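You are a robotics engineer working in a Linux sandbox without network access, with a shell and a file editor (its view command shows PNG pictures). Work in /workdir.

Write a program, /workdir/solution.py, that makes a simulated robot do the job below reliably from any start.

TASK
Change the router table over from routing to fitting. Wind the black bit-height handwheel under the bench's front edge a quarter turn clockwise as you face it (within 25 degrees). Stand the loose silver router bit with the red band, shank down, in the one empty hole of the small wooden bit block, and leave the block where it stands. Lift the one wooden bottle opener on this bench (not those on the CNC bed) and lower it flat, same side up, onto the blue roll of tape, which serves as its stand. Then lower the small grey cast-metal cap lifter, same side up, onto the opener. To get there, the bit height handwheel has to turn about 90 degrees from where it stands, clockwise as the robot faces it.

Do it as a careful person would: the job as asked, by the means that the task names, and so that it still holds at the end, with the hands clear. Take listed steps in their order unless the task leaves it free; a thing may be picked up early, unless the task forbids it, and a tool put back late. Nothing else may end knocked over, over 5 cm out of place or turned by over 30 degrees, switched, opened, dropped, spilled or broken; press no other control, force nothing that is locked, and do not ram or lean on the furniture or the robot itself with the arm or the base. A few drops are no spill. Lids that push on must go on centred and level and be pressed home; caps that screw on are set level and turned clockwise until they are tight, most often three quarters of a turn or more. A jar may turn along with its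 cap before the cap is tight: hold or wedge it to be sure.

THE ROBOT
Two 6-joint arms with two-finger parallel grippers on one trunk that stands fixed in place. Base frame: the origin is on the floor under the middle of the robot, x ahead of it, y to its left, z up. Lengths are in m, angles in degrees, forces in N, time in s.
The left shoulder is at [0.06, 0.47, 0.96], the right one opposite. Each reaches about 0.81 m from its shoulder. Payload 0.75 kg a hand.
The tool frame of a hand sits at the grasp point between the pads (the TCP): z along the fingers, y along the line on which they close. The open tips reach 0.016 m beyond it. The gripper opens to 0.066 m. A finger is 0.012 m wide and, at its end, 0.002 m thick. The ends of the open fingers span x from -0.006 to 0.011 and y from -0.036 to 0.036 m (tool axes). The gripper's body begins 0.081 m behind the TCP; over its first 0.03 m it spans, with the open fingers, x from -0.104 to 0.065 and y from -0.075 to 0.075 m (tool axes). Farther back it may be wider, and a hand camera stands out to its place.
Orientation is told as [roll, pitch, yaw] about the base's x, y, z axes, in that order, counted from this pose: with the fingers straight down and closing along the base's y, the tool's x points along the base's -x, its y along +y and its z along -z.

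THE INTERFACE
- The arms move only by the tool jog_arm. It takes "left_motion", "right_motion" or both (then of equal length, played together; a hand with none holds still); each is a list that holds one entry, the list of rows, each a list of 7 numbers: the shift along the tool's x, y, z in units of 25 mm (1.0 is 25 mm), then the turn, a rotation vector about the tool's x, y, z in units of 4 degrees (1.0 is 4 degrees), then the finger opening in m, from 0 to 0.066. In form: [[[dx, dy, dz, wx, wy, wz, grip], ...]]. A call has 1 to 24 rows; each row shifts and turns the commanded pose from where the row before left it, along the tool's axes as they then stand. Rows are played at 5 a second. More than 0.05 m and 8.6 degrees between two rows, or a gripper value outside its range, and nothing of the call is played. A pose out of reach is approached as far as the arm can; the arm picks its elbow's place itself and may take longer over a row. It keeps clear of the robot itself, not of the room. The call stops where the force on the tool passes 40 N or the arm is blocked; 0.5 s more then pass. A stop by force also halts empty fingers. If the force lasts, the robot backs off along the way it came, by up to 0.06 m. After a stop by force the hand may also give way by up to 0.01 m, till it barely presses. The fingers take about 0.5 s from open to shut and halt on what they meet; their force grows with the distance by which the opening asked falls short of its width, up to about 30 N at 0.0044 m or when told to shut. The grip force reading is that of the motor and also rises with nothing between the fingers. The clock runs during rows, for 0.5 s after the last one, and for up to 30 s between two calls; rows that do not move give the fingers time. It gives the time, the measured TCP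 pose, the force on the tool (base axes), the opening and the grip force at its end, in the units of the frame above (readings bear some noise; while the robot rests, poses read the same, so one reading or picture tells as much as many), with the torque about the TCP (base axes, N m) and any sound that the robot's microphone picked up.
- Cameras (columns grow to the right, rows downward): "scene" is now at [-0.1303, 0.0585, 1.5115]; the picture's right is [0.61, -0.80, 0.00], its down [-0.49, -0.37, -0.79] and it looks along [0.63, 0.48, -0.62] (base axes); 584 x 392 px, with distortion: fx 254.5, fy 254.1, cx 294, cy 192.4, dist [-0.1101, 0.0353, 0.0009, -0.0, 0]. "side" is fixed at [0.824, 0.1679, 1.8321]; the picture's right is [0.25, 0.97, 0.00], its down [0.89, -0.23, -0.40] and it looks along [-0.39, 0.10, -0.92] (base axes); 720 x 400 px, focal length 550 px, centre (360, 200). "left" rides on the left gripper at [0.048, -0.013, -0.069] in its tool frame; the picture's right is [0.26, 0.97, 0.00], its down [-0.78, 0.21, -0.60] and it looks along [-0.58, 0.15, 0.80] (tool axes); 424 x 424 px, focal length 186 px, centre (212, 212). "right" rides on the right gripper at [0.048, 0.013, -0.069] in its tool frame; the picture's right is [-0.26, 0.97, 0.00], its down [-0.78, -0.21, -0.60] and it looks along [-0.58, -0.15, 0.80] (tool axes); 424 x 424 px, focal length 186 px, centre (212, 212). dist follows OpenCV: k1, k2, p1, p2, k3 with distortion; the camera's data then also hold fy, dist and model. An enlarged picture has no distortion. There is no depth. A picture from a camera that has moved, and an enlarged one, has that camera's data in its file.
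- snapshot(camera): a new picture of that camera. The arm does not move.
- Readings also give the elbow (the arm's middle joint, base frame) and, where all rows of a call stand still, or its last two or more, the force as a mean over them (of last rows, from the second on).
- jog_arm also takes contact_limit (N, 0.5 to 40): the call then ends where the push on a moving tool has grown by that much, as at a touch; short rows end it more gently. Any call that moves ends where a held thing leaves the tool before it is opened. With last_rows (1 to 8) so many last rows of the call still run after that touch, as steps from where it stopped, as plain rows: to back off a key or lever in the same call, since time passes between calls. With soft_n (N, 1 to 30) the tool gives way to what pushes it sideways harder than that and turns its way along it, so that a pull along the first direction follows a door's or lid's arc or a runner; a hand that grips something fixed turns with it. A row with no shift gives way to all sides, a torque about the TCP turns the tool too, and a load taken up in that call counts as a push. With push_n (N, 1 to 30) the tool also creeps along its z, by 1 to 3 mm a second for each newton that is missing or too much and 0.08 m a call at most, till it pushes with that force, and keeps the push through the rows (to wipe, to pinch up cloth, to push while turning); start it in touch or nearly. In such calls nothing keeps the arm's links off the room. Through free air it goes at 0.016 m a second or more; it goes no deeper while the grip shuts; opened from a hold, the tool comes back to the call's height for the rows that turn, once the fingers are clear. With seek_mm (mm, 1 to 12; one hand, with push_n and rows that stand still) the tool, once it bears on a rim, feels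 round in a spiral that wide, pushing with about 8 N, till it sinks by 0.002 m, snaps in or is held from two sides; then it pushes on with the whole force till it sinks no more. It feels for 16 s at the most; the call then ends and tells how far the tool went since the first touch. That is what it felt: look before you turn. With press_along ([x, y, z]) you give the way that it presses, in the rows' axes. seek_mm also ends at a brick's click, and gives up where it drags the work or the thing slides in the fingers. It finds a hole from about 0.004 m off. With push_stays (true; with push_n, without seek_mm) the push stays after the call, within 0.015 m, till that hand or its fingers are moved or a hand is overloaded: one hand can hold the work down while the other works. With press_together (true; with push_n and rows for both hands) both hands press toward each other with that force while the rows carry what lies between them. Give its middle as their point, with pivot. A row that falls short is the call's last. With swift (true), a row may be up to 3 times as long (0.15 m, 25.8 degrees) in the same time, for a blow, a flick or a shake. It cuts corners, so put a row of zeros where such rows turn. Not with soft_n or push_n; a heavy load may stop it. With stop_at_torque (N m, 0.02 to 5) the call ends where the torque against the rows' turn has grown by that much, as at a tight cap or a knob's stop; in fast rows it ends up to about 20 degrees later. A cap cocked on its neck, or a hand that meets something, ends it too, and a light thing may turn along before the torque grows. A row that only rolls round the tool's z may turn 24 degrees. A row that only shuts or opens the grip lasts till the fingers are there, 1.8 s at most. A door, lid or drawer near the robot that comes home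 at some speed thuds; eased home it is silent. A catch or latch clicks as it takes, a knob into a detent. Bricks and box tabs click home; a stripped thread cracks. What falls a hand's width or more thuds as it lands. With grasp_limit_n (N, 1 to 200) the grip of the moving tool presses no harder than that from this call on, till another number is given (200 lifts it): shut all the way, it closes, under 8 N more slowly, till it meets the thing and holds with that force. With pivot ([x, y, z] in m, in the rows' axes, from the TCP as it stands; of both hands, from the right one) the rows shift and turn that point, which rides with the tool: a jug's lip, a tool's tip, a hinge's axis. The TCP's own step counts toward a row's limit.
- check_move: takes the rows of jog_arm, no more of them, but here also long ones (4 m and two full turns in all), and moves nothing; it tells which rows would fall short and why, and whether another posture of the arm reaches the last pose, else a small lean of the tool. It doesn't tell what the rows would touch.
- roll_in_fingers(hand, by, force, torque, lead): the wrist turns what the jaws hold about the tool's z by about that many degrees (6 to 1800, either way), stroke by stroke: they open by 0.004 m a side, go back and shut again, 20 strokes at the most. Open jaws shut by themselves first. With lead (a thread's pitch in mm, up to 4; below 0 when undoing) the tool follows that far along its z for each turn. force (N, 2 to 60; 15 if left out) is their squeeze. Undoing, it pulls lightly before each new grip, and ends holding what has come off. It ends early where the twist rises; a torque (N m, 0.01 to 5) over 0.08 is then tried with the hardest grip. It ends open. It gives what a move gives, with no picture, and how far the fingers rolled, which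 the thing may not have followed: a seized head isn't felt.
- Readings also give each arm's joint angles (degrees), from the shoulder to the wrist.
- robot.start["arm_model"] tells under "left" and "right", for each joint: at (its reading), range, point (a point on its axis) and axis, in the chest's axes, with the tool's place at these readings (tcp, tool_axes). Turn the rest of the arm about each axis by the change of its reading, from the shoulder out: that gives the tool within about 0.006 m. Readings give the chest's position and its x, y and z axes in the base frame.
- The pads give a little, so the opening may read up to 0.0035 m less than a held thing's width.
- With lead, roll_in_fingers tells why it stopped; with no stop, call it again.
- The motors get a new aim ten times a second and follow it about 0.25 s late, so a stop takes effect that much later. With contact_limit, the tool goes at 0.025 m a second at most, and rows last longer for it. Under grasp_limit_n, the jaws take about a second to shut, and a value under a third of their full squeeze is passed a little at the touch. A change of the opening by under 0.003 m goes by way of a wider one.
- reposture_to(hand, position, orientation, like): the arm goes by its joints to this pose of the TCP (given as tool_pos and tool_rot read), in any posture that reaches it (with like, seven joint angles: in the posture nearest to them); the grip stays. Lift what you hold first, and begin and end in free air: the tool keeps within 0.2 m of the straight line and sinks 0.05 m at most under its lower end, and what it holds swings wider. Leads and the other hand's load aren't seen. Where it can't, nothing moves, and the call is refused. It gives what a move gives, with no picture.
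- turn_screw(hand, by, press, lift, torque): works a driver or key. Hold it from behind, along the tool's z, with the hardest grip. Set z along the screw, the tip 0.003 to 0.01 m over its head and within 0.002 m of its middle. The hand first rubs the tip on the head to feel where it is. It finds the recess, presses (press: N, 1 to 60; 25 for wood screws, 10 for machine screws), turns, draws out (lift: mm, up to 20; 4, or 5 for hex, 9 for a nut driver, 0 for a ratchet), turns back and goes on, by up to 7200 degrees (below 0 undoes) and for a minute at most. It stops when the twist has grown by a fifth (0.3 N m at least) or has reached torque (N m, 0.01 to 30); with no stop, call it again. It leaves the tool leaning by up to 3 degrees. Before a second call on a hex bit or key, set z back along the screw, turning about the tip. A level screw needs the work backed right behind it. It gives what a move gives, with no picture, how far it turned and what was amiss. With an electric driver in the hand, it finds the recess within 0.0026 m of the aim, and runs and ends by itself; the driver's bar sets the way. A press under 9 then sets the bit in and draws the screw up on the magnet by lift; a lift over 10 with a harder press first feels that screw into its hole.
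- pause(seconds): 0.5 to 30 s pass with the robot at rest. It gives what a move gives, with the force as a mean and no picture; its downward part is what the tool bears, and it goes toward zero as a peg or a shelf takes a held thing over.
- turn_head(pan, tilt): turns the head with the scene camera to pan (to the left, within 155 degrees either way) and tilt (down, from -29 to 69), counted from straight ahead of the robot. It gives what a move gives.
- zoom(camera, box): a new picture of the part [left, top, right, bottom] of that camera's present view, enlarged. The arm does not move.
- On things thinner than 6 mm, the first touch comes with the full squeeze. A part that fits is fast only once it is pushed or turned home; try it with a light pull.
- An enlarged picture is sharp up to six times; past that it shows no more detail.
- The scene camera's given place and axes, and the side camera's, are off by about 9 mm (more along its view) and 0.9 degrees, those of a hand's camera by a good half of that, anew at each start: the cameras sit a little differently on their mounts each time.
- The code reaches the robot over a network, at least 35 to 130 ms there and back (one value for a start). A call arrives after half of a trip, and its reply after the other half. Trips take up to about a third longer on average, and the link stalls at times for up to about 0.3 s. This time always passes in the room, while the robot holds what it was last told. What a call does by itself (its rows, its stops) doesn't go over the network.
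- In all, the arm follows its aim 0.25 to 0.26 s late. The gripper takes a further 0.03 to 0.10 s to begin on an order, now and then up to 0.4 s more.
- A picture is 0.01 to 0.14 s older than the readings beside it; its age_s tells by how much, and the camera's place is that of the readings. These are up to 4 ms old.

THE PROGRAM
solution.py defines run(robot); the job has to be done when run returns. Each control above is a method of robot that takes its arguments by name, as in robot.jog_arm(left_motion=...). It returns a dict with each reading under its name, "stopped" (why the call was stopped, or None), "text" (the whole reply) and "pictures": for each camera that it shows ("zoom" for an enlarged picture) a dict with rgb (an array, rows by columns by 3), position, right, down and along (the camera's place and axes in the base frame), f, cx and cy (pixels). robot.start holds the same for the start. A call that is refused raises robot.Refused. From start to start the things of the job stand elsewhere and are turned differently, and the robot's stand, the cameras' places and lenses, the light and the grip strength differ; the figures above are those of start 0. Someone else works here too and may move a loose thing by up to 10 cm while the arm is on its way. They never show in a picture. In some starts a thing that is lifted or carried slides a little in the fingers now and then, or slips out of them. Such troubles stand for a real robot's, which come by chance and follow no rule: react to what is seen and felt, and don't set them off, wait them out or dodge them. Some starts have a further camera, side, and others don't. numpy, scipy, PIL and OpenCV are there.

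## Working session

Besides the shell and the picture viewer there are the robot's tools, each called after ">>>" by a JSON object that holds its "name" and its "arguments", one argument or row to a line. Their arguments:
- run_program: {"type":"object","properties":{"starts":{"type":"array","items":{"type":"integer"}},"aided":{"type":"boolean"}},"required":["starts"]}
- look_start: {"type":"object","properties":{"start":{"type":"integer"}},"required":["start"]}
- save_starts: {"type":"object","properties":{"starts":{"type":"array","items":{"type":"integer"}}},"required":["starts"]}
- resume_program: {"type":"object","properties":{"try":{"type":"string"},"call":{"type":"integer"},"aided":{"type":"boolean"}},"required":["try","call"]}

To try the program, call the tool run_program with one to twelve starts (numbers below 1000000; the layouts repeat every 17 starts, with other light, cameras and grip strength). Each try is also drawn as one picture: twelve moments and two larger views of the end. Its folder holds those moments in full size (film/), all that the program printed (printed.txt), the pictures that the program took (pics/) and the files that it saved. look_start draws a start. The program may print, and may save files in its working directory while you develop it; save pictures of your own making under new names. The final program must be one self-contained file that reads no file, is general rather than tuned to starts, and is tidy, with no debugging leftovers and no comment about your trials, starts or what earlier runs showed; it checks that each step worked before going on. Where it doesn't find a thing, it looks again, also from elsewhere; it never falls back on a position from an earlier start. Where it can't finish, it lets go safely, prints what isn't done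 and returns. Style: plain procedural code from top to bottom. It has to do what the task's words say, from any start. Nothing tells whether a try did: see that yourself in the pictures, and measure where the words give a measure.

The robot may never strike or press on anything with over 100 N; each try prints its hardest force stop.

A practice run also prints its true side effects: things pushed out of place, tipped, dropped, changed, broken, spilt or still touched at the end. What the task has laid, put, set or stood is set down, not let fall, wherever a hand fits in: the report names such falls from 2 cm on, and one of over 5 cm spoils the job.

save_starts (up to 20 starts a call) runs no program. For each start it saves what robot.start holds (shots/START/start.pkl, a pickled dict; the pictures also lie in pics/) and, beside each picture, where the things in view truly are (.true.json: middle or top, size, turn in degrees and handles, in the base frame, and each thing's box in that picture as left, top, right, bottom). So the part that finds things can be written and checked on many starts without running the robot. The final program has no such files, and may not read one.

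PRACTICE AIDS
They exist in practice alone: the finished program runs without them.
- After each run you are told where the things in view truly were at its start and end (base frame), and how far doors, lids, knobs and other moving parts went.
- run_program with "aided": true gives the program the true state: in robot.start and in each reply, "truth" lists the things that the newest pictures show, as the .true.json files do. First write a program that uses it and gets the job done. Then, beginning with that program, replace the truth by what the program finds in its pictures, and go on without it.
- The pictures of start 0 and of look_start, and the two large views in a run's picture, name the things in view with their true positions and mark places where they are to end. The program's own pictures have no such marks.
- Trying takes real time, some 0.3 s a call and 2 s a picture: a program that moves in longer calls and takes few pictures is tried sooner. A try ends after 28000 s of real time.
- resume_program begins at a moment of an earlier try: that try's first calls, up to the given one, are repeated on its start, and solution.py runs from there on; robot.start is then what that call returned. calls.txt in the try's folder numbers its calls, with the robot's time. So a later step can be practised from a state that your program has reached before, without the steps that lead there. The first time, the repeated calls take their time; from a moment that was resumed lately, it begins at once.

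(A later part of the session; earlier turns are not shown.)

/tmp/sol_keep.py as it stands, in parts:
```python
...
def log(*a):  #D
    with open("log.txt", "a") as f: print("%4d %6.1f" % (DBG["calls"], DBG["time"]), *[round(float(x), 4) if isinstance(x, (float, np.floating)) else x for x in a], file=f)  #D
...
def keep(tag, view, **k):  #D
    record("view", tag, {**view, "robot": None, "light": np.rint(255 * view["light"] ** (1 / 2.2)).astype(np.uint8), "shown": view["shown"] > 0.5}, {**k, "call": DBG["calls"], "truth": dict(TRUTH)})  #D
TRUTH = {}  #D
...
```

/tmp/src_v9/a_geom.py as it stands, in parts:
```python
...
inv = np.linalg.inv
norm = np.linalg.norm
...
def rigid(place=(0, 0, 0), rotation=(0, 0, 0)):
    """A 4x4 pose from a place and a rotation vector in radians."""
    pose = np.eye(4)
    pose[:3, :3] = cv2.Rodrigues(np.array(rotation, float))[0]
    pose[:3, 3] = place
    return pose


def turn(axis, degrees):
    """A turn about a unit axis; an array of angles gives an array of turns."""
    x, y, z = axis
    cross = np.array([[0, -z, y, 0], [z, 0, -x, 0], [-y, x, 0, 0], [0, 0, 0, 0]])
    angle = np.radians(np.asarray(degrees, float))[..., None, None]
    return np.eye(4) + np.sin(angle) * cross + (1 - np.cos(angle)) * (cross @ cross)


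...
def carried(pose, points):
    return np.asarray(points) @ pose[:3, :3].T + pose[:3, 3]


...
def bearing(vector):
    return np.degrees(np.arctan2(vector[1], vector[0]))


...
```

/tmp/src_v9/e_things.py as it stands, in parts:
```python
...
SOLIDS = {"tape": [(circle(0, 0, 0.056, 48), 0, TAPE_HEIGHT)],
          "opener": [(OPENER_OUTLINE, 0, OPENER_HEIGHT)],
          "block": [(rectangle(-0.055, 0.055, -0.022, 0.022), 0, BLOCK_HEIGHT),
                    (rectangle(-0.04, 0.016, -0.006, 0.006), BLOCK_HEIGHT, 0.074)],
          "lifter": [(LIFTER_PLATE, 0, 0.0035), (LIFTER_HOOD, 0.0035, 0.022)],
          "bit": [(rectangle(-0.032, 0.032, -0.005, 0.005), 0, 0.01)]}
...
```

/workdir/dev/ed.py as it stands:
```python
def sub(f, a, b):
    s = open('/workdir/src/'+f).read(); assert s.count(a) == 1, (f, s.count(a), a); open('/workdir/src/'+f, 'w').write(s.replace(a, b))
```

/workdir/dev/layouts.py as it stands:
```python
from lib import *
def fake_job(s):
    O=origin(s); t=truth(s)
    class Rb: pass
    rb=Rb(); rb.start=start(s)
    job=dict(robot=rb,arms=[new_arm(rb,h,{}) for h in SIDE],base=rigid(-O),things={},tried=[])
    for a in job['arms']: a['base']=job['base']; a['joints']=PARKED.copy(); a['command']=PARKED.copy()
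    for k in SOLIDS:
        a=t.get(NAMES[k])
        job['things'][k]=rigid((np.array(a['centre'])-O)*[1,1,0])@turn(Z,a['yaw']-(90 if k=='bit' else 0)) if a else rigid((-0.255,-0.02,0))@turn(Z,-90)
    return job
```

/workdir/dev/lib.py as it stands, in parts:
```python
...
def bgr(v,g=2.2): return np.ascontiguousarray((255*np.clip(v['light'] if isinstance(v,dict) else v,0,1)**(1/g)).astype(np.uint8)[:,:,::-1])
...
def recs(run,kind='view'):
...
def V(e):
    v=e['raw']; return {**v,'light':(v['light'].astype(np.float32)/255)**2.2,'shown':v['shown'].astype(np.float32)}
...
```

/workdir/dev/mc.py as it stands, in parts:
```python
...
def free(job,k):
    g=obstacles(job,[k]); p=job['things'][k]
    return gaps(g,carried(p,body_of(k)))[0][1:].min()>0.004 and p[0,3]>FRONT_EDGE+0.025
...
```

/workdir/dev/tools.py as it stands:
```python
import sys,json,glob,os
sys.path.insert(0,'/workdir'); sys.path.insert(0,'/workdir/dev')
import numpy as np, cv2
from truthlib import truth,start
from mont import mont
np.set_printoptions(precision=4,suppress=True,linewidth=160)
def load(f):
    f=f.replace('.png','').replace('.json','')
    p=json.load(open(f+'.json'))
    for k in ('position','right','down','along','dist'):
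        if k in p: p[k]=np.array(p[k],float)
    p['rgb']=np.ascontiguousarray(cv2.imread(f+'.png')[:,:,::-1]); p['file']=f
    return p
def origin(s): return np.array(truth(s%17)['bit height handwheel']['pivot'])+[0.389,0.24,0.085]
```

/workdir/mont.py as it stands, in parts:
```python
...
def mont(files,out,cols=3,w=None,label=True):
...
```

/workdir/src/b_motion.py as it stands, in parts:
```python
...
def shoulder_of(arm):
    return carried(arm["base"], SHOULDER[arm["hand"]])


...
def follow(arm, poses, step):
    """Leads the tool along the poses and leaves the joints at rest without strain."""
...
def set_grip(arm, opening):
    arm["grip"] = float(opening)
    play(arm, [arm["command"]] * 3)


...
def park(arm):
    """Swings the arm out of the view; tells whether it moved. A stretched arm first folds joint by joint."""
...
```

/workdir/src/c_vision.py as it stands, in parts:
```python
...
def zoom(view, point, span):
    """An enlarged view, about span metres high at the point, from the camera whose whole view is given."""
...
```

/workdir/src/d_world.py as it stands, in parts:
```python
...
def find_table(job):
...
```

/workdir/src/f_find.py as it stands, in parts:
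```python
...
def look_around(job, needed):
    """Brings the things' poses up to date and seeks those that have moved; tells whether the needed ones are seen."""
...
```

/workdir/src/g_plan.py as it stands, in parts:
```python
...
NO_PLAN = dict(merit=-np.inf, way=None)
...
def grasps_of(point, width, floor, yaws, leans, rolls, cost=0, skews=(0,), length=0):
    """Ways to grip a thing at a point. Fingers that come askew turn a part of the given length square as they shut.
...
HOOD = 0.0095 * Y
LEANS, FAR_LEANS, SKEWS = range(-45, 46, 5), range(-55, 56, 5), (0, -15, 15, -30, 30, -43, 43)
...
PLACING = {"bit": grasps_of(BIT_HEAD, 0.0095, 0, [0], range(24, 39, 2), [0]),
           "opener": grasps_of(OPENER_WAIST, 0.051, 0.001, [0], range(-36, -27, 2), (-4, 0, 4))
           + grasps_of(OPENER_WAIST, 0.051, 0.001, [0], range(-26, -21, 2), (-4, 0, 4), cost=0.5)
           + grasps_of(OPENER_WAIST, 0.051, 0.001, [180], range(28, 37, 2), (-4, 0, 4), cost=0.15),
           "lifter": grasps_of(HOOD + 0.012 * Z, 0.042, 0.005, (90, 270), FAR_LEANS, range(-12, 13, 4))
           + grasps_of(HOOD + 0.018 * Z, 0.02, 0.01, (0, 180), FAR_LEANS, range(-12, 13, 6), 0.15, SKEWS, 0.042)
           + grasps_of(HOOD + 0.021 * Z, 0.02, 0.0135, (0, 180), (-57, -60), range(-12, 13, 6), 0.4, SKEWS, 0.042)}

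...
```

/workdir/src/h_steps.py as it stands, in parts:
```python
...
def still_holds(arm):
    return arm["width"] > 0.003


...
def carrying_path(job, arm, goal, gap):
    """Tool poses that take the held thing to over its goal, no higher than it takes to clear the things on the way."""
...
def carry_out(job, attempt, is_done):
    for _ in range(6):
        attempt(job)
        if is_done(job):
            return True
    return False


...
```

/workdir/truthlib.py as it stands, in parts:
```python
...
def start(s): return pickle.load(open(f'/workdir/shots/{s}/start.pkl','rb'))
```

```bash
cd /workdir; cat > dev/k1.py <<'E'
from lib import *
ims=[]
for e in recs('042_start6810'):
    if 'bit' in e['tag'] and 63<e['call']<220 and e['call'] in (75,81,102,116,122,188,208,217):
        im=bgr(V(e)); cv2.putText(im,'%s %d'%(e['tag'],e['call']),(5,15),0,.5,(0,0,255)); ims.append(cv2.resize(im,(424,424)))
mont(ims[:8],'v/a.png',4,400)
E
OMP_NUM_THREADS=1 python3 dev/k1.py; sed -n 40,62p runs/042_start6810/log.txt | cut -c1-170; cat dev/mc.py; cat dev/mc2.py
```

```text
  52   92.0   move right [-0.3069  0.0623  0.0622] miss [-0.3267 -0.698  -1.7581] [0. 0. 0.]
  54   93.1   look right 108 0.9184 [-1.8192 -0.1663 -1.0493] [0.2165 0.1052 0.0647]
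  55   93.1   refine bit 0.8526 35.52 [0.356  0.4721] 4.5 0
  55   93.1   match bit 0.87 1.0 [ 2.248  -0.2399 -1.8293] [ 0.0776 -0.9682  0.3423]
  56   95.7   move right [-0.289   0.0642  0.0312] miss [ 0.2705 -0.4006 -0.9188] [0. 0. 0.]
  57   97.7   move right [-0.289   0.0642  0.0172] miss [-0.0934 -0.3356  0.6657] [0. 0. 0.]
  58   99.1 gripped bit 0.0082 22.8
  59  101.2   move right [-0.2886  0.0637  0.0334] miss [-0.587  -0.7951 -5.0764] [0. 0. 0.]
  62  102.3   match bit 0.83 1.0 [-0.3307 -0.3128  0.4681] [ 0.0931 -0.9197 -0.0291]
  62  102.3   match bit 0.75 0.0 [-6.4188 -1.3172  4.1828] [-0.2767  2.5405 -1.5476]
  62  102.3   match bit 0.85 0.0 [ 7.0507  0.8896 -2.4838] [ 0.0875 -5.0582  1.4143]
  62  102.3   match bit 0.62 0.0 [ 0.0533 -0.3325  5.0964] [ 0.0613 -0.1633 -0.3531]
  62  102.3   match bit 0.7 0.0 [-0.543   0.0252 -3.2326] [ 0.0523 -3.2631  0.7089]
  62  102.3   match bit 0.64 0.04 [ 2.6949  0.061  -3.3164] [-0.6461 -2.9982 -1.2795]
  62  102.3   match bit 0.65 0.0 [-6.0353 -0.8105  4.4372] [-0.751   9.776  -0.3765]
  62  102.3   match bit 0.47 0.0 [-0.1059 -0.5941 -2.3319] [-0.2178 -4.7323 -1.2071]
  62  102.3   match bit 0.42 0.0 [-2.2602  0.4154  0.8437] [ 0.3054 -3.7265 -0.5152]
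  62  102.3   match bit 0.51 0.0 [ 1.2376  0.63   -0.3327] [-1.3676 -0.92   -2.626 ]
  62  102.3   match bit 0.41 0.0 [-4.2016  0.3092  8.8337] [ 0.1914  3.4389 -0.9513]
  62  102.3   match bit 0.43 0.0 [3.2067 1.6043 3.9286] [-0.5204 -0.0546 -1.4722]
  62  102.3   match bit 0.39 0.0 [ 4.3932 -0.3897  1.0938] [ 1.082  -0.1488 -0.0747]
  62  102.3 lifted bit 0.0082 0.6468
  63  106.5 TEXT jog_arm ['stopped in row 14 (right hand): the held thing left the tool; the commanded pose is now the measured one']
from layouts import *
def free(job,k):
    g=obstacles(job,[k]); p=job['things'][k]
    return gaps(g,carried(p,body_of(k)))[0][1:].min()>0.004 and p[0,3]>FRONT_EDGE+0.025
def one(n,want=False):
    rng=np.random.default_rng(n); s=n%17; job=fake_job(s)
    for a in job['arms']: a['calibrated']=True
    stage,k=[('bit','bit'),('opener','opener'),('opener','tape'),('opener','lifter'),('bit','block'),('opener','opener'),('lifter','lifter')][n//17%7]
    out=[]; worst=1
    for st,f in (('bit',plan_bit),('opener',plan_opener),('lifter',plan_lifter)):
      if st==stage:
        old=job['things'][k]
        for _ in range(100):
            d=carried(turn(Z,rng.uniform(0,360)),X*rng.uniform(.05,.1)); job['things'][k]=rigid(d)@old
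            if free(job,k): break
        else: job['things'][k]=old
        out.append('%s moved %s'%(k,d[:2].round(3)))
        if want: return job
      if st=='bit' and stage!='bit': del job['things']['bit']; continue
      for i in range(6):
        p=f(job)
        if p is NO_PLAN: out.append('FAIL '+st); worst=-9; break
        out.append('%s%s %.1f %s%s (%.2f %.2f %d)%s'%(p['name'][:2],dict(place='!',drag='>').get(p['way'],'~'),p['merit'],p['arm']['hand'][0],str(p['grasp']['tag']).replace(' ',''),*p['goal'][:2,3],bearing(p['goal'][:2,2 if st=='bit' and (p['way']=='place') else 0]),' %s'%p['why'] if p['why'].min()<0.3 else ''))
        worst=min(worst,p['why'].min()); job['things'][p['name']]=p['goal']
        if (p['way']=='place'): break
      else: worst=-8
      if worst<-7 or st=='bit' and k=='bit': break
      if st=='bit': del job['things']['bit']
    return '%.2f n%d L%d %s'%(worst,n,s,' | '.join(out))
if __name__=='__main__':
    import multiprocessing as mp
    cv2.setNumThreads(0)
    ns=range(int(sys.argv[2]),int(sys.argv[3])) if sys.argv[1]=='r' else [int(a) for a in sys.argv[1:]]
    for r in mp.Pool(2).imap(one,ns): print(r,flush=True)
from mc import *
import mc, lib
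base=list(PLACING['lifter'])
V_={'roll':grasps_of((0, 0.0095, 0.018), 0.019, 0.01, (0, 180), FAR_LEANS, (-24,-18,18,24), cost=0.3),
 'skew15':grasps_of((0, 0.0095, 0.018), 0.024, 0.01, (-15,15,165,195), FAR_LEANS, range(-12,13,6), cost=0.5),
 'skew30':grasps_of((0, 0.0095, 0.018), 0.03, 0.01, (-15,15,165,195,-30,30,150,210), FAR_LEANS, range(-12,13,6), cost=0.5),
 'skewL':grasps_of((0, 0.0095, 0.012), 0.046, 0.005, (75,105,255,285), FAR_LEANS, range(-12,13,6), cost=0.5)}
PLACING['lifter']+=sum([V_[k] for k in sys.argv[1].split(',')],[])
for n in (171,350,352,460,531,539,588,647,65,658):
    j=one(n,True); p=j['things']['lifter']
    print(p[:2,3].round(3),round(bearing(p[:2,0])),one(n).split('|',2)[2],flush=True)
```

View /workdir/v/a.png

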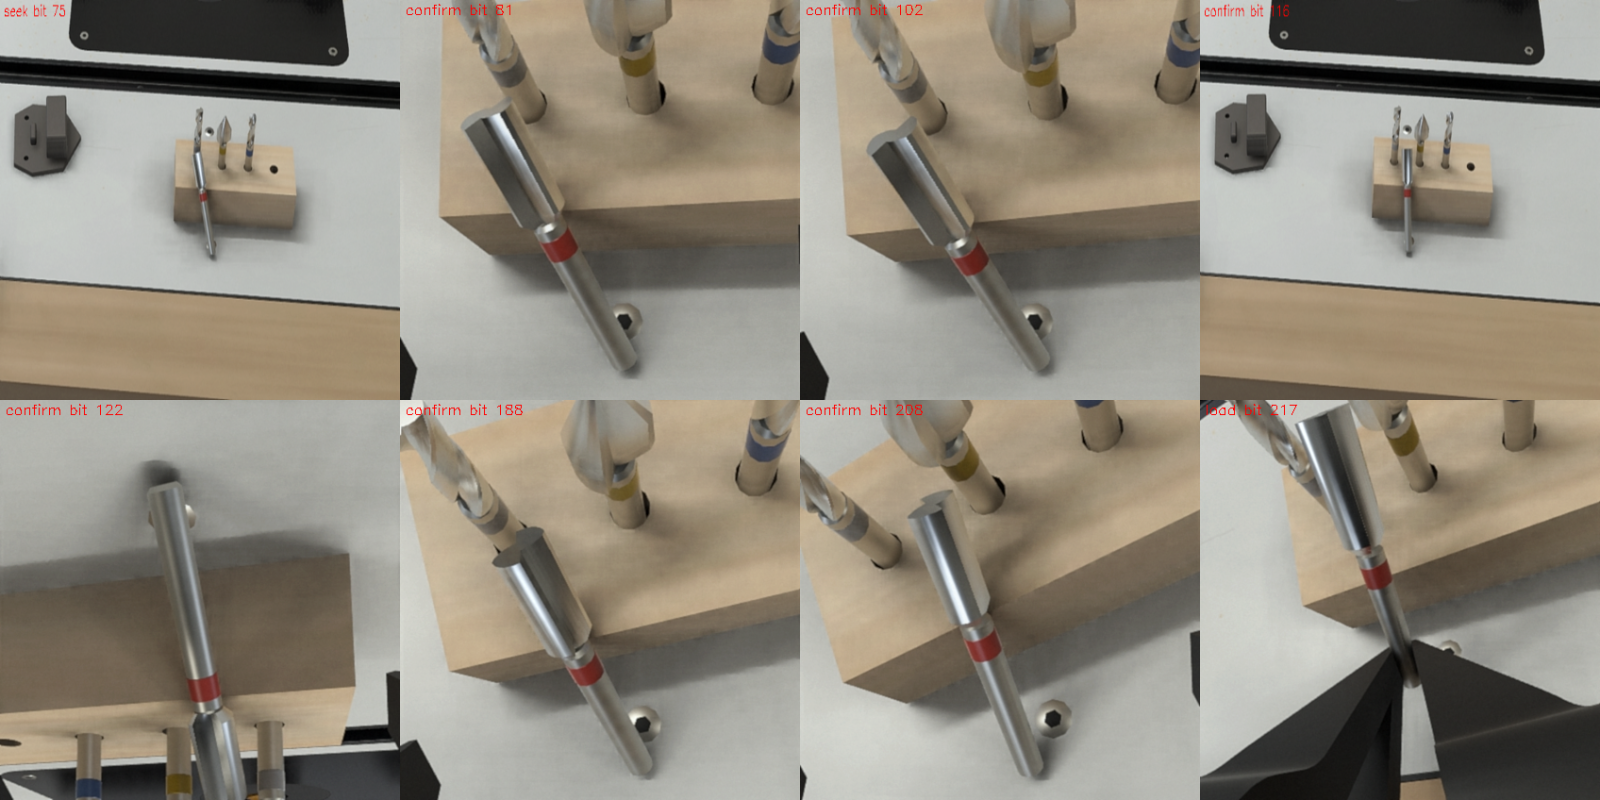

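```bash
cd /workdir; cat dev/layouts.py; cat > dev/mc3.py <<'E'
from mc import *
def setup(n):
    rng=np.random.default_rng(n); s=n%17; job=fake_job(s)
    for a in job['arms']: a['calibrated']=True
    old=job['things']['lifter']; del job['things']['bit']
    for _ in range(100):
        d=carried(turn(Z,rng.uniform(0,360)),X*rng.uniform(.05,.1)); job['things']['lifter']=rigid(d)@old
        if free(job,'lifter'): break
    if n==4: job['things']['lifter']=rigid((-0.1605,0.0344,0))@turn(Z,176)
    return job
def one(n):
    job=setup(n); out=[]; worst=1; l=job['things']['lifter']
    for st,f in (('opener',plan_opener),('lifter',plan_lifter)):
      for i in range(6):
        p=f(job)
        if p is NO_PLAN: out.append('FAIL '+st); worst=-9; break
        if p['name']=='lifter':
            out.append('%s%s %.1f %s%s%s'%(p['name'][:2],dict(place='!',drag='>').get(p['way'],'~'),p['merit'],p['arm']['hand'][0],str(p['grasp']['tag']).replace(' ',''),' %s'%p['why'] if p['why'].min()<0.3 else ''))
            worst=min(worst,p['why'].min())
        else: out.append('op')
        job['things'][p['name']]=p['goal']
        if (p['way']=='place'): break
      else: worst=-8
      if worst<-7: break
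    return '%.2f n%d L%d at %s %d reach %s %s'%(worst,n,n%17,l[:2,3].round(3),bearing(l[:2,0]),np.round([norm((l[:3,3]-shoulder_of(a))[:2]) for a in job['arms']],3),' | '.join(out))
if __name__=='__main__':
    import multiprocessing as mp
    cv2.setNumThreads(0)
    ns=range(int(sys.argv[2]),int(sys.argv[3])) if sys.argv[1]=='r' else [int(a) for a in sys.argv[1:]]
    for r in mp.Pool(2).imap(one,ns): print(r,flush=True)
E
cd dev; time OMP_NUM_THREADS=1 timeout 560 python3 mc3.py r 0 340 > /tmp/mc3.txt; wc -l /tmp/mc3.txt; sort -n /tmp/mc3.txt | head -40 | cut -c1-200
```

```text
from lib import *
def fake_job(s):
    O=origin(s); t=truth(s)
    class Rb: pass
    rb=Rb(); rb.start=start(s)
    job=dict(robot=rb,arms=[new_arm(rb,h,{}) for h in SIDE],base=rigid(-O),things={},tried=[])
    for a in job['arms']: a['base']=job['base']; a['joints']=PARKED.copy(); a['command']=PARKED.copy()
    for k in SOLIDS:
        a=t.get(NAMES[k])
        job['things'][k]=rigid((np.array(a['centre'])-O)*[1,1,0])@turn(Z,a['yaw']-(90 if k=='bit' else 0)) if a else rigid((-0.255,-0.02,0))@turn(Z,-90)
    return job
340 /tmp/mc3.txt
-0.48 n4 L4 at [-0.16   0.034] 176 reach [0.728 0.807] op | li! -1.0 l(180,-40,-12,-15) [-0.45 -0.48  1.  ]
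-0.11 n318 L12 at [-0.127  0.099] -3 reach [0.776 0.81 ] op | li! -1.1 l(0,-57,12,-30) [-0.11  0.2   0.19]
0.04 n216 L12 at [-0.136  0.08 ] -3 reach [0.779 0.791] op | li! -1.0 l(0,-60,12,-30) [0.04 0.21 0.43]
0.05 n55 L4 at [-0.151  0.046] 175 reach [0.73  0.822] op | li! -0.5 l(180,-45,-12,-15) [0.35 0.05 1.  ]
0.13 n140 L4 at [-0.213  0.068] 175 reach [0.665 0.792] op | li! -0.2 l(90,-35,12,0) [0.28 0.55 0.13]
0.13 n179 L9 at [-0.107  0.089] 103 reach [1.216 0.759] op | li! -0.2 r(270,-50,-12,0) [0.19 0.37 0.13]
0.13 n303 L14 at [-0.166  0.056] 69 reach [0.699 0.747] op | li! -0.2 l(270,-30,-12,0) [0.67 0.49 0.13]
0.13 n315 L9 at [-0.17   0.045] 103 reach [1.213 0.697] op | li! -0.2 r(90,30,12,0) [0.49 0.15 0.13]
0.19 n230 L9 at [-0.115  0.141] 103 reach [1.171 0.751] op | li! -0.1 r(270,-50,4,0) [0.49 0.19 0.29]
0.21 n196 L9 at [-0.139  0.089] 103 reach [1.196 0.726] op | li! -0.1 r(270,-40,-8,0) [0.67 0.39 0.21]
0.21 n9 L9 at [-0.147  0.09 ] 103 reach [1.191 0.718] op | li! -0.0 r(270,-35,-8,0) [0.32 1.   0.21]
0.23 n335 L12 at [-0.15  0.1 ] -3 reach [0.756 0.793] op | li! -0.3 l(0,-57,0,-15) [0.45 0.23 0.37]
0.27 n201 L14 at [-0.112  0.112] 69 reach [0.712 0.824] op | li! 0.2 l(270,-35,0,0) [0.27 0.54 0.36]
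0.28 n69 L1 at [-0.149  0.03 ] -29 reach [0.757 0.883] li~ -0.5 l(0,-60,0,-15) [0.33 0.28 0.51] | op | li! 0.8 l(0,-30,0,0)
0.29 n197 L10 at [-0.129  0.124] -174 reach [0.76  0.824] op | li! -0.5 l(180,-60,0,-30) [0.29 0.51 1.  ]
0.29 n332 L9 at [-0.131  0.201] 103 reach [1.115 0.741] op | li! 0.0 r(270,-45,4,0) [0.46 0.38 0.29]
0.34 n333 L10 at [-0.131  0.115] -174 reach [0.763 0.817] op | li! -0.5 l(180,-60,-6,-30)
0.36 n111 L9 at [-0.158  0.185] 103 reach [1.11  0.712] op | li! 0.2 r(270,-35,0,0)
0.36 n13 L13 at [-0.148  0.054] -171 reach [0.859 0.576] op | op | li! 0.2 r(90,30,0,0)
0.36 n133 L14 at [-0.114  0.104] 69 reach [0.714 0.817] op | li! 0.2 l(270,-40,0,0)
0.36 n184 L14 at [-0.11   0.125] 69 reach [0.706 0.834] op | li! 0.2 l(270,-35,0,0)
0.36 n218 L14 at [-0.11   0.106] 69 reach [0.717 0.822] op | li! 0.2 l(270,-40,0,0)
0.36 n275 L3 at [-0.173  0.091] -110 reach [0.666 0.695] op | li! 0.3 l(90,-30,0,0)
0.36 n280 L8 at [-0.2    0.129] -98 reach [0.645 0.846] op | op | li! 0.3 l(90,-25,0,0)
0.36 n309 L3 at [-0.173  0.124] -110 reach [0.645 0.719] op | li! 0.3 l(90,-25,0,0)
0.36 n31 L14 at [-0.145  0.085] 69 reach [0.699 0.782] op | li! 0.2 l(270,-35,0,0)
0.36 n337 L14 at [-0.125  0.128] 69 reach [0.692 0.825] op | li! 0.3 l(270,-30,0,0)
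0.36 n60 L9 at [-0.214  0.183] 103 reach [1.076 0.656] op | li! 0.3 r(270,-20,0,0)
0.36 n65 L14 at [-0.116  0.138] 69 reach [0.694 0.839] op | li! 0.3 l(270,-30,0,0)
0.36 n74 L6 at [-0.124  0.077] 29 reach [0.651 0.791] op | li! 0.3 l(90,20,0,0)
0.36 n82 L14 at [-0.096  0.115] 69 reach [0.724 0.838] op | li! 0.2 l(270,-40,0,0)
0.39 n14 L14 at [-0.156  0.057] 69 reach [0.707 0.754] li~ -0.2 l(90,30,12,0) | op | li! 0.8 l(0,-10,0,0)
0.40 n273 L1 at [-0.117  0.079] -29 reach [0.764 0.94 ] op | li! -0.3 l(0,-57,12,0)
0.42 n21 L4 at [-0.181  0.048] 175 reach [0.703 0.801] op | li! -0.5 l(180,-50,-12,-30)
0.46 n29 L12 at [-0.14   0.145] -3 reach [0.739 0.829] li~ -0.3 l(0,-60,0,0) | op | li! 0.7 l(0,-35,0,0)
0.54 n233 L12 at [-0.147  0.166] -3 reach [0.723 0.838] li~ -0.4 l(0,-45,12,-15) | op | li! 0.7 l(0,-35,0,0)
0.54 n247 L9 at [-0.186  0.05 ] 103 reach [1.2   0.681] op | li! -0.1 r(180,-57,6,15)
0.55 n120 L1 at [-0.174  0.053] -29 reach [0.724 0.88 ] op | li! 0.0 l(0,-50,6,-15)
0.55 n250 L12 at [-0.158  0.15 ] -3 reach [0.722 0.82 ] li~ -0.1 l(0,-50,0,0) | op | li! 0.7 l(0,-35,0,0)
0.57 n80 L12 at [-0.134  0.14 ] -3 reach [0.747 0.83 ] li~ -0.3 l(0,-55,6,-15) | op | li! 0.7 l(0,-35,0,0)
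real	5m24.308s
user	10m16.341s
sys	0m18.714s
```

```bash
cd /workdir/dev; cat > mc4.py <<'E'
from mc3 import *
base=list(PLACING['lifter'])
for nm,extra in dict(none=[],roll18=grasps_of(HOOD+0.018*Z,0.02,0.008,(0,180),FAR_LEANS,(-18,18),0.4,SKEWS,0.042),roll24=grasps_of(HOOD+0.018*Z,0.02,0.007,(0,180),FAR_LEANS,(-24,24),0.4,SKEWS,0.042),
   side=grasps_of(HOOD+0.018*Z+0.01*X,0.02,0.01,(0,180),FAR_LEANS,range(-12,13,6),0.4,SKEWS,0.042)+grasps_of(HOOD+0.018*Z-0.01*X,0.02,0.01,(0,180),FAR_LEANS,range(-12,13,6),0.4,SKEWS,0.042)).items():
    PLACING['lifter'][:]=base+extra
    print(nm,len(PLACING['lifter']))
    for n in (4,318,216,55): print('  ',one(n),flush=True)
E
OMP_NUM_THREADS=1 python3 mc4.py
```

```text
none 2072
   -0.48 n4 L4 at [-0.16   0.034] 176 reach [0.728 0.807] op | li! -1.0 l(180,-40,-12,-15) [-0.45 -0.48  1.  ]
   -0.11 n318 L12 at [-0.127  0.099] -3 reach [0.776 0.81 ] op | li! -1.1 l(0,-57,12,-30) [-0.11  0.2   0.19]
   0.04 n216 L12 at [-0.136  0.08 ] -3 reach [0.779 0.791] op | li! -1.0 l(0,-60,12,-30) [0.04 0.21 0.43]
   0.05 n55 L4 at [-0.151  0.046] 175 reach [0.73  0.822] op | li! -0.5 l(180,-45,-12,-15) [0.35 0.05 1.  ]
roll18 2716
   0.05 n4 L4 at [-0.16   0.034] 176 reach [0.728 0.807] op | li! -0.9 l(180,-40,-18,-15) [0.05 0.42 0.93]
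   -0.11 n318 L12 at [-0.127  0.099] -3 reach [0.776 0.81 ] op | li! -1.1 l(0,-57,12,-30) [-0.11  0.2   0.19]
   0.04 n216 L12 at [-0.136  0.08 ] -3 reach [0.779 0.791] op | li! -1.0 l(0,-60,12,-30) [0.04 0.21 0.43]
   0.54 n55 L4 at [-0.151  0.046] 175 reach [0.73  0.822] op | li! -0.4 l(180,-45,-18,-15)
roll24 2716
   0.36 n4 L4 at [-0.16   0.034] 176 reach [0.728 0.807] op | li! -0.7 l(180,-40,-24,-15)
   -0.11 n318 L12 at [-0.127  0.099] -3 reach [0.776 0.81 ] op | li! -1.1 l(0,-57,12,-30) [-0.11  0.2   0.19]
   0.04 n216 L12 at [-0.136  0.08 ] -3 reach [0.779 0.791] op | li! -1.0 l(0,-60,12,-30) [0.04 0.21 0.43]
   0.62 n55 L4 at [-0.151  0.046] 175 reach [0.73  0.822] op | li! -0.4 l(180,-45,-24,-15)
side 5292
   -0.48 n4 L4 at [-0.16   0.034] 176 reach [0.728 0.807] op | li! -1.0 l(180,-40,-12,-15) [-0.45 -0.48  1.  ]
   0.19 n318 L12 at [-0.127  0.099] -3 reach [0.776 0.81 ] op | li! -1.0 l(0,-55,12,-30) [0.19 0.32 0.53]
   0.04 n216 L12 at [-0.136  0.08 ] -3 reach [0.779 0.791] op | li! -1.0 l(0,-60,12,-30) [0.04 0.21 0.43]
   0.05 n55 L4 at [-0.151  0.046] 175 reach [0.73  0.822] op | li! -0.5 l(180,-45,-12,-15) [0.35 0.05 1.  ]
```

```bash
cd /workdir; for r in 023 024 027 029 037 039 041 042; do python3 dev/dig.py "$r*" 2>/dev/null; done | grep LOST | cut -d'|' -f1 | sed 's/ tilt[0-9]*\/w[0-9]*//g' | cut -c1-170
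```

```text
024_start22 W bi~ g bi! g [LOST@77] bi! g op! g [LOST@145] op! g li! g 
029_start2002 W bi~ g bi! g op~ g op! g op! g supp117 op~ g op! g [LOST@300] op! g li! li! 
029_start50001 W bi~ g bi! g op! g li! g [LOST@185] li! g 
029_start50002 W bi~ g bi! g op! op! g op! g li! g [LOST@251] li! g 
037_start3401 W bi~ g bi! g bi! g [LOST@180] 
037_start3409 W bi~ g bi! g op! op! g li! li~ g [LOST@338] li! g 
037_start3412 W bi~ g [LOST@62] bi~ g bi! g op! g li! g 
039_start5100 W bi~ g bi! g [LOST@92] bi~ g bi! g op! g [FORCE@230] li! g 
039_start5105 W bi~ g bi! g op! g [LOST@165] op! g li! g 
039_start5113 W bi~ g bi! g op~ g op! g li! g [LOST@251] li! g 
041_start6811 W bi~ g bi! g op! g [LOST@138] op! g li! g 
042_start6810 W bi~ g [LOST@63] bi~ bi~ g bi~ g bi~ g bi~ g bi~ g bi~ g bi! g op! g op~ g op! g li! g 
042_start170009 W bi~ g bi! g op! g li! g [LOST@226] li~ g li! g 
042_start170014 W bi~ bi~ g [LOST@92] bi~ g bi! g op! op! g li! g 
```

```bash
cd /workdir/dev; python3 - <<'E'
from ed import sub
sub('g_plan.py','''           + grasps_of(HOOD + 0.021 * Z,''','''           + grasps_of(HOOD + 0.018 * Z, 0.02, 0.008, (0, 180), FAR_LEANS, (-20, 20), 0.4, SKEWS, 0.042)
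           + grasps_of(HOOD + 0.021 * Z,''')
E
cat e30.py | head -40; cat > e31.py <<'E'

def work(job):
    global carry
    import zlib
    rng = np.random.default_rng(zlib.crc32(job["robot"].start["pictures"]["scene"]["rgb"].tobytes()))
    for arm in job["arms"]: park(arm)
    find_table(job); look_around(job, list(SOLIDS))
    real, left = carry, [2]
    def dropping(job, arm, goal):
        path = carrying_path(job, arm, goal, 0.02)
        near = [k for k, p in enumerate(path) if k > 3 and (abs(carried(inv(job["things"]["block"]), (p @ arm["load"])[:3, 3])[:2]) < [0.075, 0.045]).all()]
        if not left[0] or not near or not still_holds(arm): return real(job, arm, goal)
        left[0] -= 1
        follow(arm, path[:rng.choice(near) + 1], 0.02)
        set_grip(arm, 0.025); set_grip(arm, 0)
        park(arm); keep("dropped", zoom(job["scene"], job["things"]["block"][:3, 3], 0.2))
        t = TRUTH["straight bit"]; log("DROPPED", carried(inv(job["things"]["block"]) @ job["base"], t["centre"]), t.get("size"))
        return False
    carry = dropping
    log("RESULT", carry_out(job, seat_bit, bit_is_seated))
E
cd ..; ./build.sh dev/e31.py
```

```text
_wo = wheel_outlooks
def wheel_outlooks(job):
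    it=_wo(job); next(it); yield from it
STEPS = {k:v for k,v in list(STEPS.items())[:1]}
1838 solution.py
```

>>> {"name": "run_program", "arguments": {
  "starts": [2,3,5,6,7,10,14,16],
  "aided": true
}}

```text
start 2: the program ran to its end; ended at 1182 s after 980 calls; force stops 0; side effects: none; picture: runs/043_start2/film.png
truly, at the start (base frame, m): bit height handwheel middle [0.425, -0.31, 0.749], turned to -0.0 degrees (shut 0.0, open 360.0); straight bit middle [0.522, -0.008, 0.834], turned 90.0 degrees; fourth bit hole top [0.57, -0.126, 0.838], turned 0.0 degrees; rounded bottle opener middle [0.486, 0.281, 0.839], turned 85.0 degrees; masking tape middle [0.641, 0.19, 0.842], turned 3.0 degrees; cast cap lifter middle [0.517, 0.082, 0.841], turned 169.0 degrees; ball-nose bit middle [0.57, -0.102, 0.871], turned 0.0 degrees; v-groove bit middle [0.57, -0.078, 0.869], turned 0.0 degrees; end mill middle [0.57, -0.054, 0.871], turned 0.0 degrees; bit block middle [0.57, -0.09, 0.845], turned -90.0 degrees
truly, at the end (base frame, m): bit height handwheel middle [0.425, -0.31, 0.749], turned to -0.0 degrees (shut 0.0, open 360.0); straight bit middle [0.57, -0.125, 0.87], turned 22.0 degrees; fourth bit hole top [0.571, -0.125, 0.838], turned 0.0 degrees; rounded bottle opener middle [0.515, 0.364, 0.839], turned 85.0 degrees; masking tape middle [0.641, 0.19, 0.842], turned 3.0 degrees; cast cap lifter middle [0.517, 0.082, 0.841], turned 169.0 degrees
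truly, parts that move: bit height handwheel turns from 0 (shut) to 360 (open) degrees: -0 at the start, -0 to -0 on the way, -0 at the end; infeed featherboard knob turns from 0 (shut) to 180 (open) degrees: 0 at the start, 0 to 0 on the way, 0 at the end; router switch turns from 0 (shut) to 30 (open) degrees: -0 at the start, -0 to -0 on the way, -0 at the end; round-over bit turns from 0 (shut) to 360 (open) degrees: 0 at the start, 0 to 0 on the way, 0 at the end; infeed featherboard slides from 0 (shut) to 22 (open) mm: 0 at the start, 0 to 0 on the way, 0 at the end; router fence slides from 0 (shut) to 113 (open) mm: 0 at the start, 0 to 0 on the way, 0 at the end; outfeed featherboard knob turns from 0 (shut) to 180 (open) degrees: 0 at the start, 0 to 0 on the way, 0 at the end; outfeed featherboard slides from 0 (shut) to 22 (open) mm: 0 at the start, 0 to 0 on the way, 0 at the end
Not seen done: winding the handwheel a quarter turn; standing the bit in the block; laying the opener on the tape; laying the cap lifter on the opener

start 3: the program ran to its end; ended at 269 s after 205 calls; force stops 0; side effects: none; picture: runs/043_start3/film.png
truly, at the start (base frame, m): bit height handwheel middle [0.325, -0.31, 0.749], turned to -0.0 degrees (shut 0.0, open 360.0); straight bit middle [0.422, -0.007, 0.834], turned 90.0 degrees; fourth bit hole top [0.47, -0.126, 0.838], turned 0.0 degrees; rounded bottle opener middle [0.4, 0.26, 0.839], turned -90.0 degrees; masking tape middle [0.56, 0.295, 0.842], turned 101.0 degrees; cast cap lifter middle [0.472, 0.062, 0.841], turned -110.0 degrees; v-groove bit middle [0.47, -0.078, 0.869], turned 0.0 degrees; ball-nose bit middle [0.47, -0.102, 0.871], turned 0.0 degrees; end mill middle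 [0.47, -0.054, 0.871], turned 0.0 degrees; bit block middle [0.47, -0.09, 0.845], turned -90.0 degrees; round-over bit middle [0.725, -0.07, 0.826], turned to 0.0 degrees (shut 0.0, open 360.0)
truly, at the end (base frame, m): bit height handwheel middle [0.325, -0.31, 0.749], turned to -0.0 degrees (shut 0.0, open 360.0); straight bit middle [0.471, -0.126, 0.87], turned 68.0 degrees; fourth bit hole top [0.47, -0.126, 0.838], turned 0.0 degrees; rounded bottle opener middle [0.4, 0.26, 0.839], turned -90.0 degrees; masking tape middle [0.56, 0.295, 0.842], turned 101.0 degrees; cast cap lifter middle [0.425, 0.043, 0.841], turned -111.0 degrees
truly, parts that move: bit height handwheel turns from 0 (shut) to 360 (open) degrees: -0 at the start, -0 to -0 on the way, -0 at the end; round-over bit turns from 0 (shut) to 360 (open) degrees: 0 at the start, 0 to 0 on the way, 0 at the end; infeed featherboard knob turns from 0 (shut) to 180 (open) degrees: 0 at the start, 0 to 0 on the way, 0 at the end; infeed featherboard slides from 0 (shut) to 22 (open) mm: 0 at the start, 0 to 0 on the way, 0 at the end; router switch turns from 0 (shut) to 30 (open) degrees: -0 at the start, -0 to -0 on the way, -0 at the end; sander switch slides from 0 (shut) to 14 (open) mm: 0 at the start, 0 to 0 on the way, 0 at the end; router fence slides from 0 (shut) to 113 (open) mm: 0 at the start, 0 to 0 on the way, 0 at the end; outfeed featherboard knob turns from 0 (shut) to 180 (open) degrees: 0 at the start, 0 to 0 on the way, 0 at the end
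Not seen done: winding the handwheel a quarter turn; standing the bit in the block; laying the opener on the tape; laying the cap lifter on the opener

start 5: the program ran to its end; ended at 1028 s after 779 calls; force stops 0; side effects: none; picture: runs/043_start5/film.png
truly, at the start (base frame, m): bit height handwheel middle [0.325, -0.31, 0.749], turned to -0.0 degrees (shut 0.0, open 360.0); straight bit middle [0.422, -0.007, 0.834], turned 90.0 degrees; fourth bit hole top [0.47, -0.126, 0.838], turned 0.0 degrees; rounded bottle opener middle [0.381, 0.306, 0.839], turned -90.0 degrees; masking tape middle [0.558, 0.22, 0.842], turned 171.0 degrees; cast cap lifter middle [0.376, 0.059, 0.841], turned 176.0 degrees; end mill middle [0.47, -0.054, 0.871], turned 0.0 degrees; v-groove bit middle [0.47, -0.078, 0.869], turned 0.0 degrees; ball-nose bit middle [0.47, -0.102, 0.871], turned 0.0 degrees; bit block middle [0.47, -0.09, 0.845], turned -90.0 degrees
truly, at the end (base frame, m): bit height handwheel middle [0.325, -0.31, 0.749], turned to -0.0 degrees (shut 0.0, open 360.0); straight bit middle [0.466, -0.133, 0.892], turned 157.0 degrees; fourth bit hole top [0.47, -0.126, 0.838], turned 0.0 degrees; rounded bottle opener middle [0.381, 0.306, 0.839], turned -90.0 degrees; masking tape middle [0.558, 0.22, 0.842], turned 171.0 degrees; cast cap lifter middle [0.376, 0.059, 0.841], turned 176.0 degrees
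truly, parts that move: bit height handwheel turns from 0 (shut) to 360 (open) degrees: -0 at the start, -0 to -0 on the way, -0 at the end; infeed featherboard knob turns from 0 (shut) to 180 (open) degrees: 0 at the start, 0 to 0 on the way, 0 at the end; round-over bit turns from 0 (shut) to 360 (open) degrees: 0 at the start, 0 to 0 on the way, 0 at the end; infeed featherboard slides from 0 (shut) to 22 (open) mm: 0 at the start, 0 to 0 on the way, 0 at the end; router switch turns from 0 (shut) to 30 (open) degrees: -0 at the start, -0 to -0 on the way, -0 at the end; sander switch slides from 0 (shut) to 14 (open) mm: 0 at the start, 0 to 0 on the way, 0 at the end; router fence slides from 0 (shut) to 113 (open) mm: 0 at the start, 0 to 0 on the way, 0 at the end; outfeed featherboard knob turns from 0 (shut) to 180 (open) degrees: 0 at the start, 0 to 0 on the way, 0 at the end
Not seen done: winding the handwheel a quarter turn; standing the bit in the block; laying the opener on the tape; laying the cap lifter on the opener

start 6: the program ran to its end; ended at 203 s after 186 calls; force stops 0; side effects: none; picture: runs/043_start6/film.png
truly, at the start (base frame, m): bit height handwheel middle [0.325, -0.21, 0.749], turned to -0.0 degrees (shut 0.0, open 360.0); straight bit middle [0.422, 0.093, 0.834], turned 90.0 degrees; fourth bit hole top [0.47, -0.026, 0.838], turned 0.0 degrees; rounded bottle opener middle [0.4, 0.36, 0.839], turned -90.0 degrees; masking tape middle [0.541, 0.295, 0.842], turned -90.0 degrees; cast cap lifter middle [0.541, 0.154, 0.841], turned 29.0 degrees; v-groove bit middle [0.47, 0.022, 0.869], turned 0.0 degrees; ball-nose bit middle [0.47, -0.002, 0.871], turned 0.0 degrees; end mill middle [0.47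, 0.046, 0.871], turned 0.0 degrees; bit block middle [0.47, 0.01, 0.845], turned -90.0 degrees
truly, at the end (base frame, m): bit height handwheel middle [0.325, -0.21, 0.749], turned to -0.0 degrees (shut 0.0, open 360.0); straight bit middle [0.44, -0.03, 0.856], turned 56.0 degrees; fourth bit hole top [0.47, -0.026, 0.838], turned 0.0 degrees; rounded bottle opener middle [0.4, 0.36, 0.839], turned -90.0 degrees; masking tape middle [0.541, 0.295, 0.842], turned -90.0 degrees; cast cap lifter middle [0.541, 0.154, 0.841], turned 29.0 degrees
truly, parts that move: bit height handwheel turns from 0 (shut) to 360 (open) degrees: -0 at the start, -0 to -0 on the way, -0 at the end; outfeed featherboard knob turns from 0 (shut) to 180 (open) degrees: 0 at the start, 0 to 0 on the way, 0 at the end; outfeed featherboard slides from 0 (shut) to 22 (open) mm: 0 at the start, 0 to 0 on the way, 0 at the end; round-over bit turns from 0 (shut) to 360 (open) degrees: 0 at the start, 0 to 0 on the way, 0 at the end; router fence slides from 0 (shut) to 113 (open) mm: 0 at the start, 0 to 0 on the way, 0 at the end; infeed featherboard knob turns from 0 (shut) to 180 (open) degrees: 0 at the start, 0 to 0 on the way, 0 at the end; guide bearing turns from 0 (shut) to 360 (open) degrees: 0 at the start, 0 to 0 on the way, 0 at the end; infeed featherboard slides from 0 (shut) to 22 (open) mm: 0 at the start, 0 to 0 on the way, 0 at the end
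Not seen done: winding the handwheel a quarter turn; standing the bit in the block; laying the opener on the tape; laying the cap lifter on the opener

start 7: the program ran to its end; ended at 350 s after 246 calls; force stops 0; side effects: none; picture: runs/043_start7/film.png
truly, at the start (base frame, m): bit height handwheel middle [0.325, -0.21, 0.749], turned to -0.0 degrees (shut 0.0, open 360.0); straight bit middle [0.422, 0.093, 0.834], turned 90.0 degrees; fourth bit hole top [0.47, -0.026, 0.838], turned 0.0 degrees; rounded bottle opener middle [0.4, 0.36, 0.839], turned -90.0 degrees; masking tape middle [0.559, 0.342, 0.842], turned 9.0 degrees; cast cap lifter middle [0.54, 0.173, 0.841], turned -57.0 degrees; v-groove bit middle [0.47, 0.022, 0.869], turned 0.0 degrees; ball-nose bit middle [0.47, -0.002, 0.871], turned 0.0 degrees; bit block middle [0.47, 0.01, 0.845], turned -90.0 degrees; round-over bit middle [0.725, 0.03, 0.826], turned to 0.0 degrees (shut 0.0, open 360.0)
truly, at the end (base frame, m): bit height handwheel middle [0.325, -0.21, 0.749], turned to -0.0 degrees (shut 0.0, open 360.0); straight bit middle [0.469, -0.027, 0.87], turned -159.0 degrees; fourth bit hole top [0.469, -0.027, 0.838], turned 0.0 degrees; rounded bottle opener middle [0.4, 0.36, 0.839], turned -90.0 degrees; masking tape middle [0.559, 0.342, 0.842], turned 9.0 degrees; cast cap lifter middle [0.54, 0.173, 0.841], turned -57.0 degrees
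truly, parts that move: bit height handwheel turns from 0 (shut) to 360 (open) degrees: -0 at the start, -0 to -0 on the way, -0 at the end; round-over bit turns from 0 (shut) to 360 (open) degrees: 0 at the start, 0 to 0 on the way, 0 at the end; outfeed featherboard knob turns from 0 (shut) to 180 (open) degrees: 0 at the start, 0 to 0 on the way, 0 at the end; outfeed featherboard slides from 0 (shut) to 22 (open) mm: 0 at the start, 0 to 0 on the way, 0 at the end; router fence slides from 0 (shut) to 113 (open) mm: 0 at the start, 0 to 0 on the way, 0 at the end; infeed featherboard knob turns from 0 (shut) to 180 (open) degrees: 0 at the start, 0 to 0 on the way, 0 at the end; guide bearing turns from 0 (shut) to 360 (open) degrees: 0 at the start, 0 to 0 on the way, 0 at the end; infeed featherboard slides from 0 (shut) to 22 (open) mm: 0 at the start, 0 to 0 on the way, 0 at the end
Not seen done: winding the handwheel a quarter turn; standing the bit in the block; laying the opener on the tape; laying the cap lifter on the opener

start 10: the program ran to its end; ended at 228 s after 170 calls; force stops 0; side effects: none; picture: runs/043_start10/film.png
truly, at the start (base frame, m): bit height handwheel middle [0.425, -0.31, 0.749], turned to -0.0 degrees (shut 0.0, open 360.0); straight bit middle [0.522, -0.007, 0.834], turned 90.0 degrees; fourth bit hole top [0.57, -0.126, 0.838], turned 0.0 degrees; rounded bottle opener middle [0.47, 0.268, 0.839], turned 93.0 degrees; masking tape middle [0.649, 0.288, 0.842], turned 53.0 degrees; cast cap lifter middle [0.614, 0.09, 0.841], turned -174.0 degrees; v-groove bit middle [0.57, -0.078, 0.869], turned 0.0 degrees; ball-nose bit middle [0.57, -0.102, 0.871], turned 0.0 degrees; end mill middle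 [0.57, -0.054, 0.871], turned 0.0 degrees; bit block middle [0.57, -0.09, 0.845], turned -90.0 degrees
truly, at the end (base frame, m): bit height handwheel middle [0.425, -0.31, 0.749], turned to -0.0 degrees (shut 0.0, open 360.0); straight bit middle [0.569, -0.128, 0.87], turned 67.0 degrees; fourth bit hole top [0.569, -0.128, 0.838], turned -1.0 degrees; rounded bottle opener middle [0.47, 0.268, 0.839], turned 93.0 degrees; masking tape middle [0.649, 0.288, 0.842], turned 53.0 degrees; cast cap lifter middle [0.614, 0.09, 0.841], turned -174.0 degrees
truly, parts that move: bit height handwheel turns from 0 (shut) to 360 (open) degrees: -0 at the start, -0 to -0 on the way, -0 at the end; infeed featherboard knob turns from 0 (shut) to 180 (open) degrees: 0 at the start, 0 to 0 on the way, 0 at the end; round-over bit turns from 0 (shut) to 360 (open) degrees: 0 at the start, 0 to 0 on the way, 0 at the end; infeed featherboard slides from 0 (shut) to 22 (open) mm: 0 at the start, 0 to 0 on the way, 0 at the end; router switch turns from 0 (shut) to 30 (open) degrees: -0 at the start, -0 to -0 on the way, -0 at the end; sander switch slides from 0 (shut) to 14 (open) mm: 0 at the start, 0 to 0 on the way, 0 at the end; infeed fence knob turns from 0 (shut) to 180 (open) degrees: 0 at the start, 0 to 0 on the way, 0 at the end; outfeed featherboard knob turns from 0 (shut) to 180 (open) degrees: 0 at the start, 0 to 0 on the way, 0 at the end
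Not seen done: winding the handwheel a quarter turn; standing the bit in the block; laying the opener on the tape; laying the cap lifter on the opener

start 14: the program ran to its end; ended at 474 s after 315 calls; force stops 0; side effects: none; picture: runs/043_start14/film.png
truly, at the start (base frame, m): bit height handwheel middle [0.375, -0.26, 0.749], turned to -0.0 degrees (shut 0.0, open 360.0); straight bit middle [0.472, 0.043, 0.834], turned 90.0 degrees; fourth bit hole top [0.52, -0.076, 0.838], turned 0.0 degrees; rounded bottle opener middle [0.442, 0.338, 0.839], turned -89.0 degrees; masking tape middle [0.591, 0.245, 0.842], turned -90.0 degrees; cast cap lifter middle [0.586, 0.096, 0.841], turned 69.0 degrees; v-groove bit middle [0.52, -0.028, 0.869], turned 0.0 degrees; ball-nose bit middle [0.52, -0.052, 0.871], turned 0.0 degrees; end mill middle [0.52, -0.004, 0.871], turned 0.0 degrees; bit block middle [0.52, -0.04, 0.845], turned -90.0 degrees
truly, at the end (base frame, m): bit height handwheel middle [0.375, -0.26, 0.749], turned to -0.0 degrees (shut 0.0, open 360.0); straight bit middle [0.519, -0.077, 0.87], turned 113.0 degrees; fourth bit hole top [0.519, -0.077, 0.838], turned -1.0 degrees; rounded bottle opener middle [0.442, 0.338, 0.839], turned -89.0 degrees; masking tape middle [0.673, 0.224, 0.842], turned -89.0 degrees; cast cap lifter middle [0.586, 0.096, 0.841], turned 69.0 degrees
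truly, parts that move: bit height handwheel turns from 0 (shut) to 360 (open) degrees: -0 at the start, -0 to -0 on the way, -0 at the end; outfeed featherboard knob turns from 0 (shut) to 180 (open) degrees: 0 at the start, 0 to 0 on the way, 0 at the end; outfeed featherboard slides from 0 (shut) to 22 (open) mm: 0 at the start, 0 to 0 on the way, 0 at the end; round-over bit turns from 0 (shut) to 360 (open) degrees: 0 at the start, 0 to 0 on the way, 0 at the end; guide bearing turns from 0 (shut) to 360 (open) degrees: 0 at the start, 0 to 0 on the way, 0 at the end; infeed featherboard knob turns from 0 (shut) to 180 (open) degrees: 0 at the start, 0 to 0 on the way, 0 at the end; router fence slides from 0 (shut) to 113 (open) mm: 0 at the start, 0 to 0 on the way, 0 at the end; infeed featherboard slides from 0 (shut) to 22 (open) mm: 0 at the start, 0 to 0 on the way, 0 at the end
Not seen done: winding the handwheel a quarter turn; standing the bit in the block; laying the opener on the tape; laying the cap lifter on the opener

start 16: the program ran to its end; ended at 1497 s after 915 calls; force stops 0; side effects: none; picture: runs/043_start16/film.png
truly, at the start (base frame, m): bit height handwheel middle [0.275, -0.26, 0.749], turned to -0.0 degrees (shut 0.0, open 360.0); straight bit middle [0.372, 0.043, 0.834], turned 90.0 degrees; fourth bit hole top [0.42, -0.076, 0.838], turned 0.0 degrees; rounded bottle opener middle [0.35, 0.31, 0.839], turned -90.0 degrees; masking tape middle [0.491, 0.245, 0.842], turned -90.0 degrees; cast cap lifter middle [0.375, 0.114, 0.841], turned 179.0 degrees; v-groove bit middle [0.42, -0.028, 0.869], turned 0.0 degrees; ball-nose bit middle [0.42, -0.052, 0.871], turned 0.0 degrees; end mill middle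 [0.42, -0.004, 0.871], turned 0.0 degrees; bit block middle [0.42, -0.04, 0.845], turned -90.0 degrees; round-over bit middle [0.675, -0.02, 0.826], turned to 0.0 degrees (shut 0.0, open 360.0); infeed featherboard knob middle [0.766, -0.17, 0.918], turned to 0.0 degrees (shut 0.0, open 180.0)
truly, at the end (base frame, m): bit height handwheel middle [0.275, -0.26, 0.749], turned to -0.0 degrees (shut 0.0, open 360.0); straight bit middle [0.416, -0.034, 0.864], turned -101.0 degrees; fourth bit hole top [0.42, -0.076, 0.838], turned 0.0 degrees; rounded bottle opener middle [0.35, 0.31, 0.839], turned -90.0 degrees; masking tape middle [0.491, 0.245, 0.842], turned -90.0 degrees; cast cap lifter middle [0.375, 0.114, 0.841], turned 179.0 degrees
truly, parts that move: bit height handwheel turns from 0 (shut) to 360 (open) degrees: -0 at the start, -0 to -0 on the way, -0 at the end; round-over bit turns from 0 (shut) to 360 (open) degrees: 0 at the start, 0 to 0 on the way, 0 at the end; infeed featherboard knob turns from 0 (shut) to 180 (open) degrees: 0 at the start, 0 to 0 on the way, 0 at the end; sander switch slides from 0 (shut) to 14 (open) mm: 0 at the start, 0 to 0 on the way, 0 at the end; infeed featherboard slides from 0 (shut) to 22 (open) mm: 0 at the start, 0 to 0 on the way, 0 at the end; router switch turns from 0 (shut) to 30 (open) degrees: -0 at the start, -0 to -0 on the way, -0 at the end; router fence slides from 0 (shut) to 113 (open) mm: 0 at the start, 0 to 0 on the way, 0 at the end; outfeed featherboard knob turns from 0 (shut) to 180 (open) degrees: 0 at the start, 0 to 0 on the way, 0 at the end
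Not seen done: winding the handwheel a quarter turn; standing the bit in the block; laying the opener on the tape; laying the cap lifter on the opener
```

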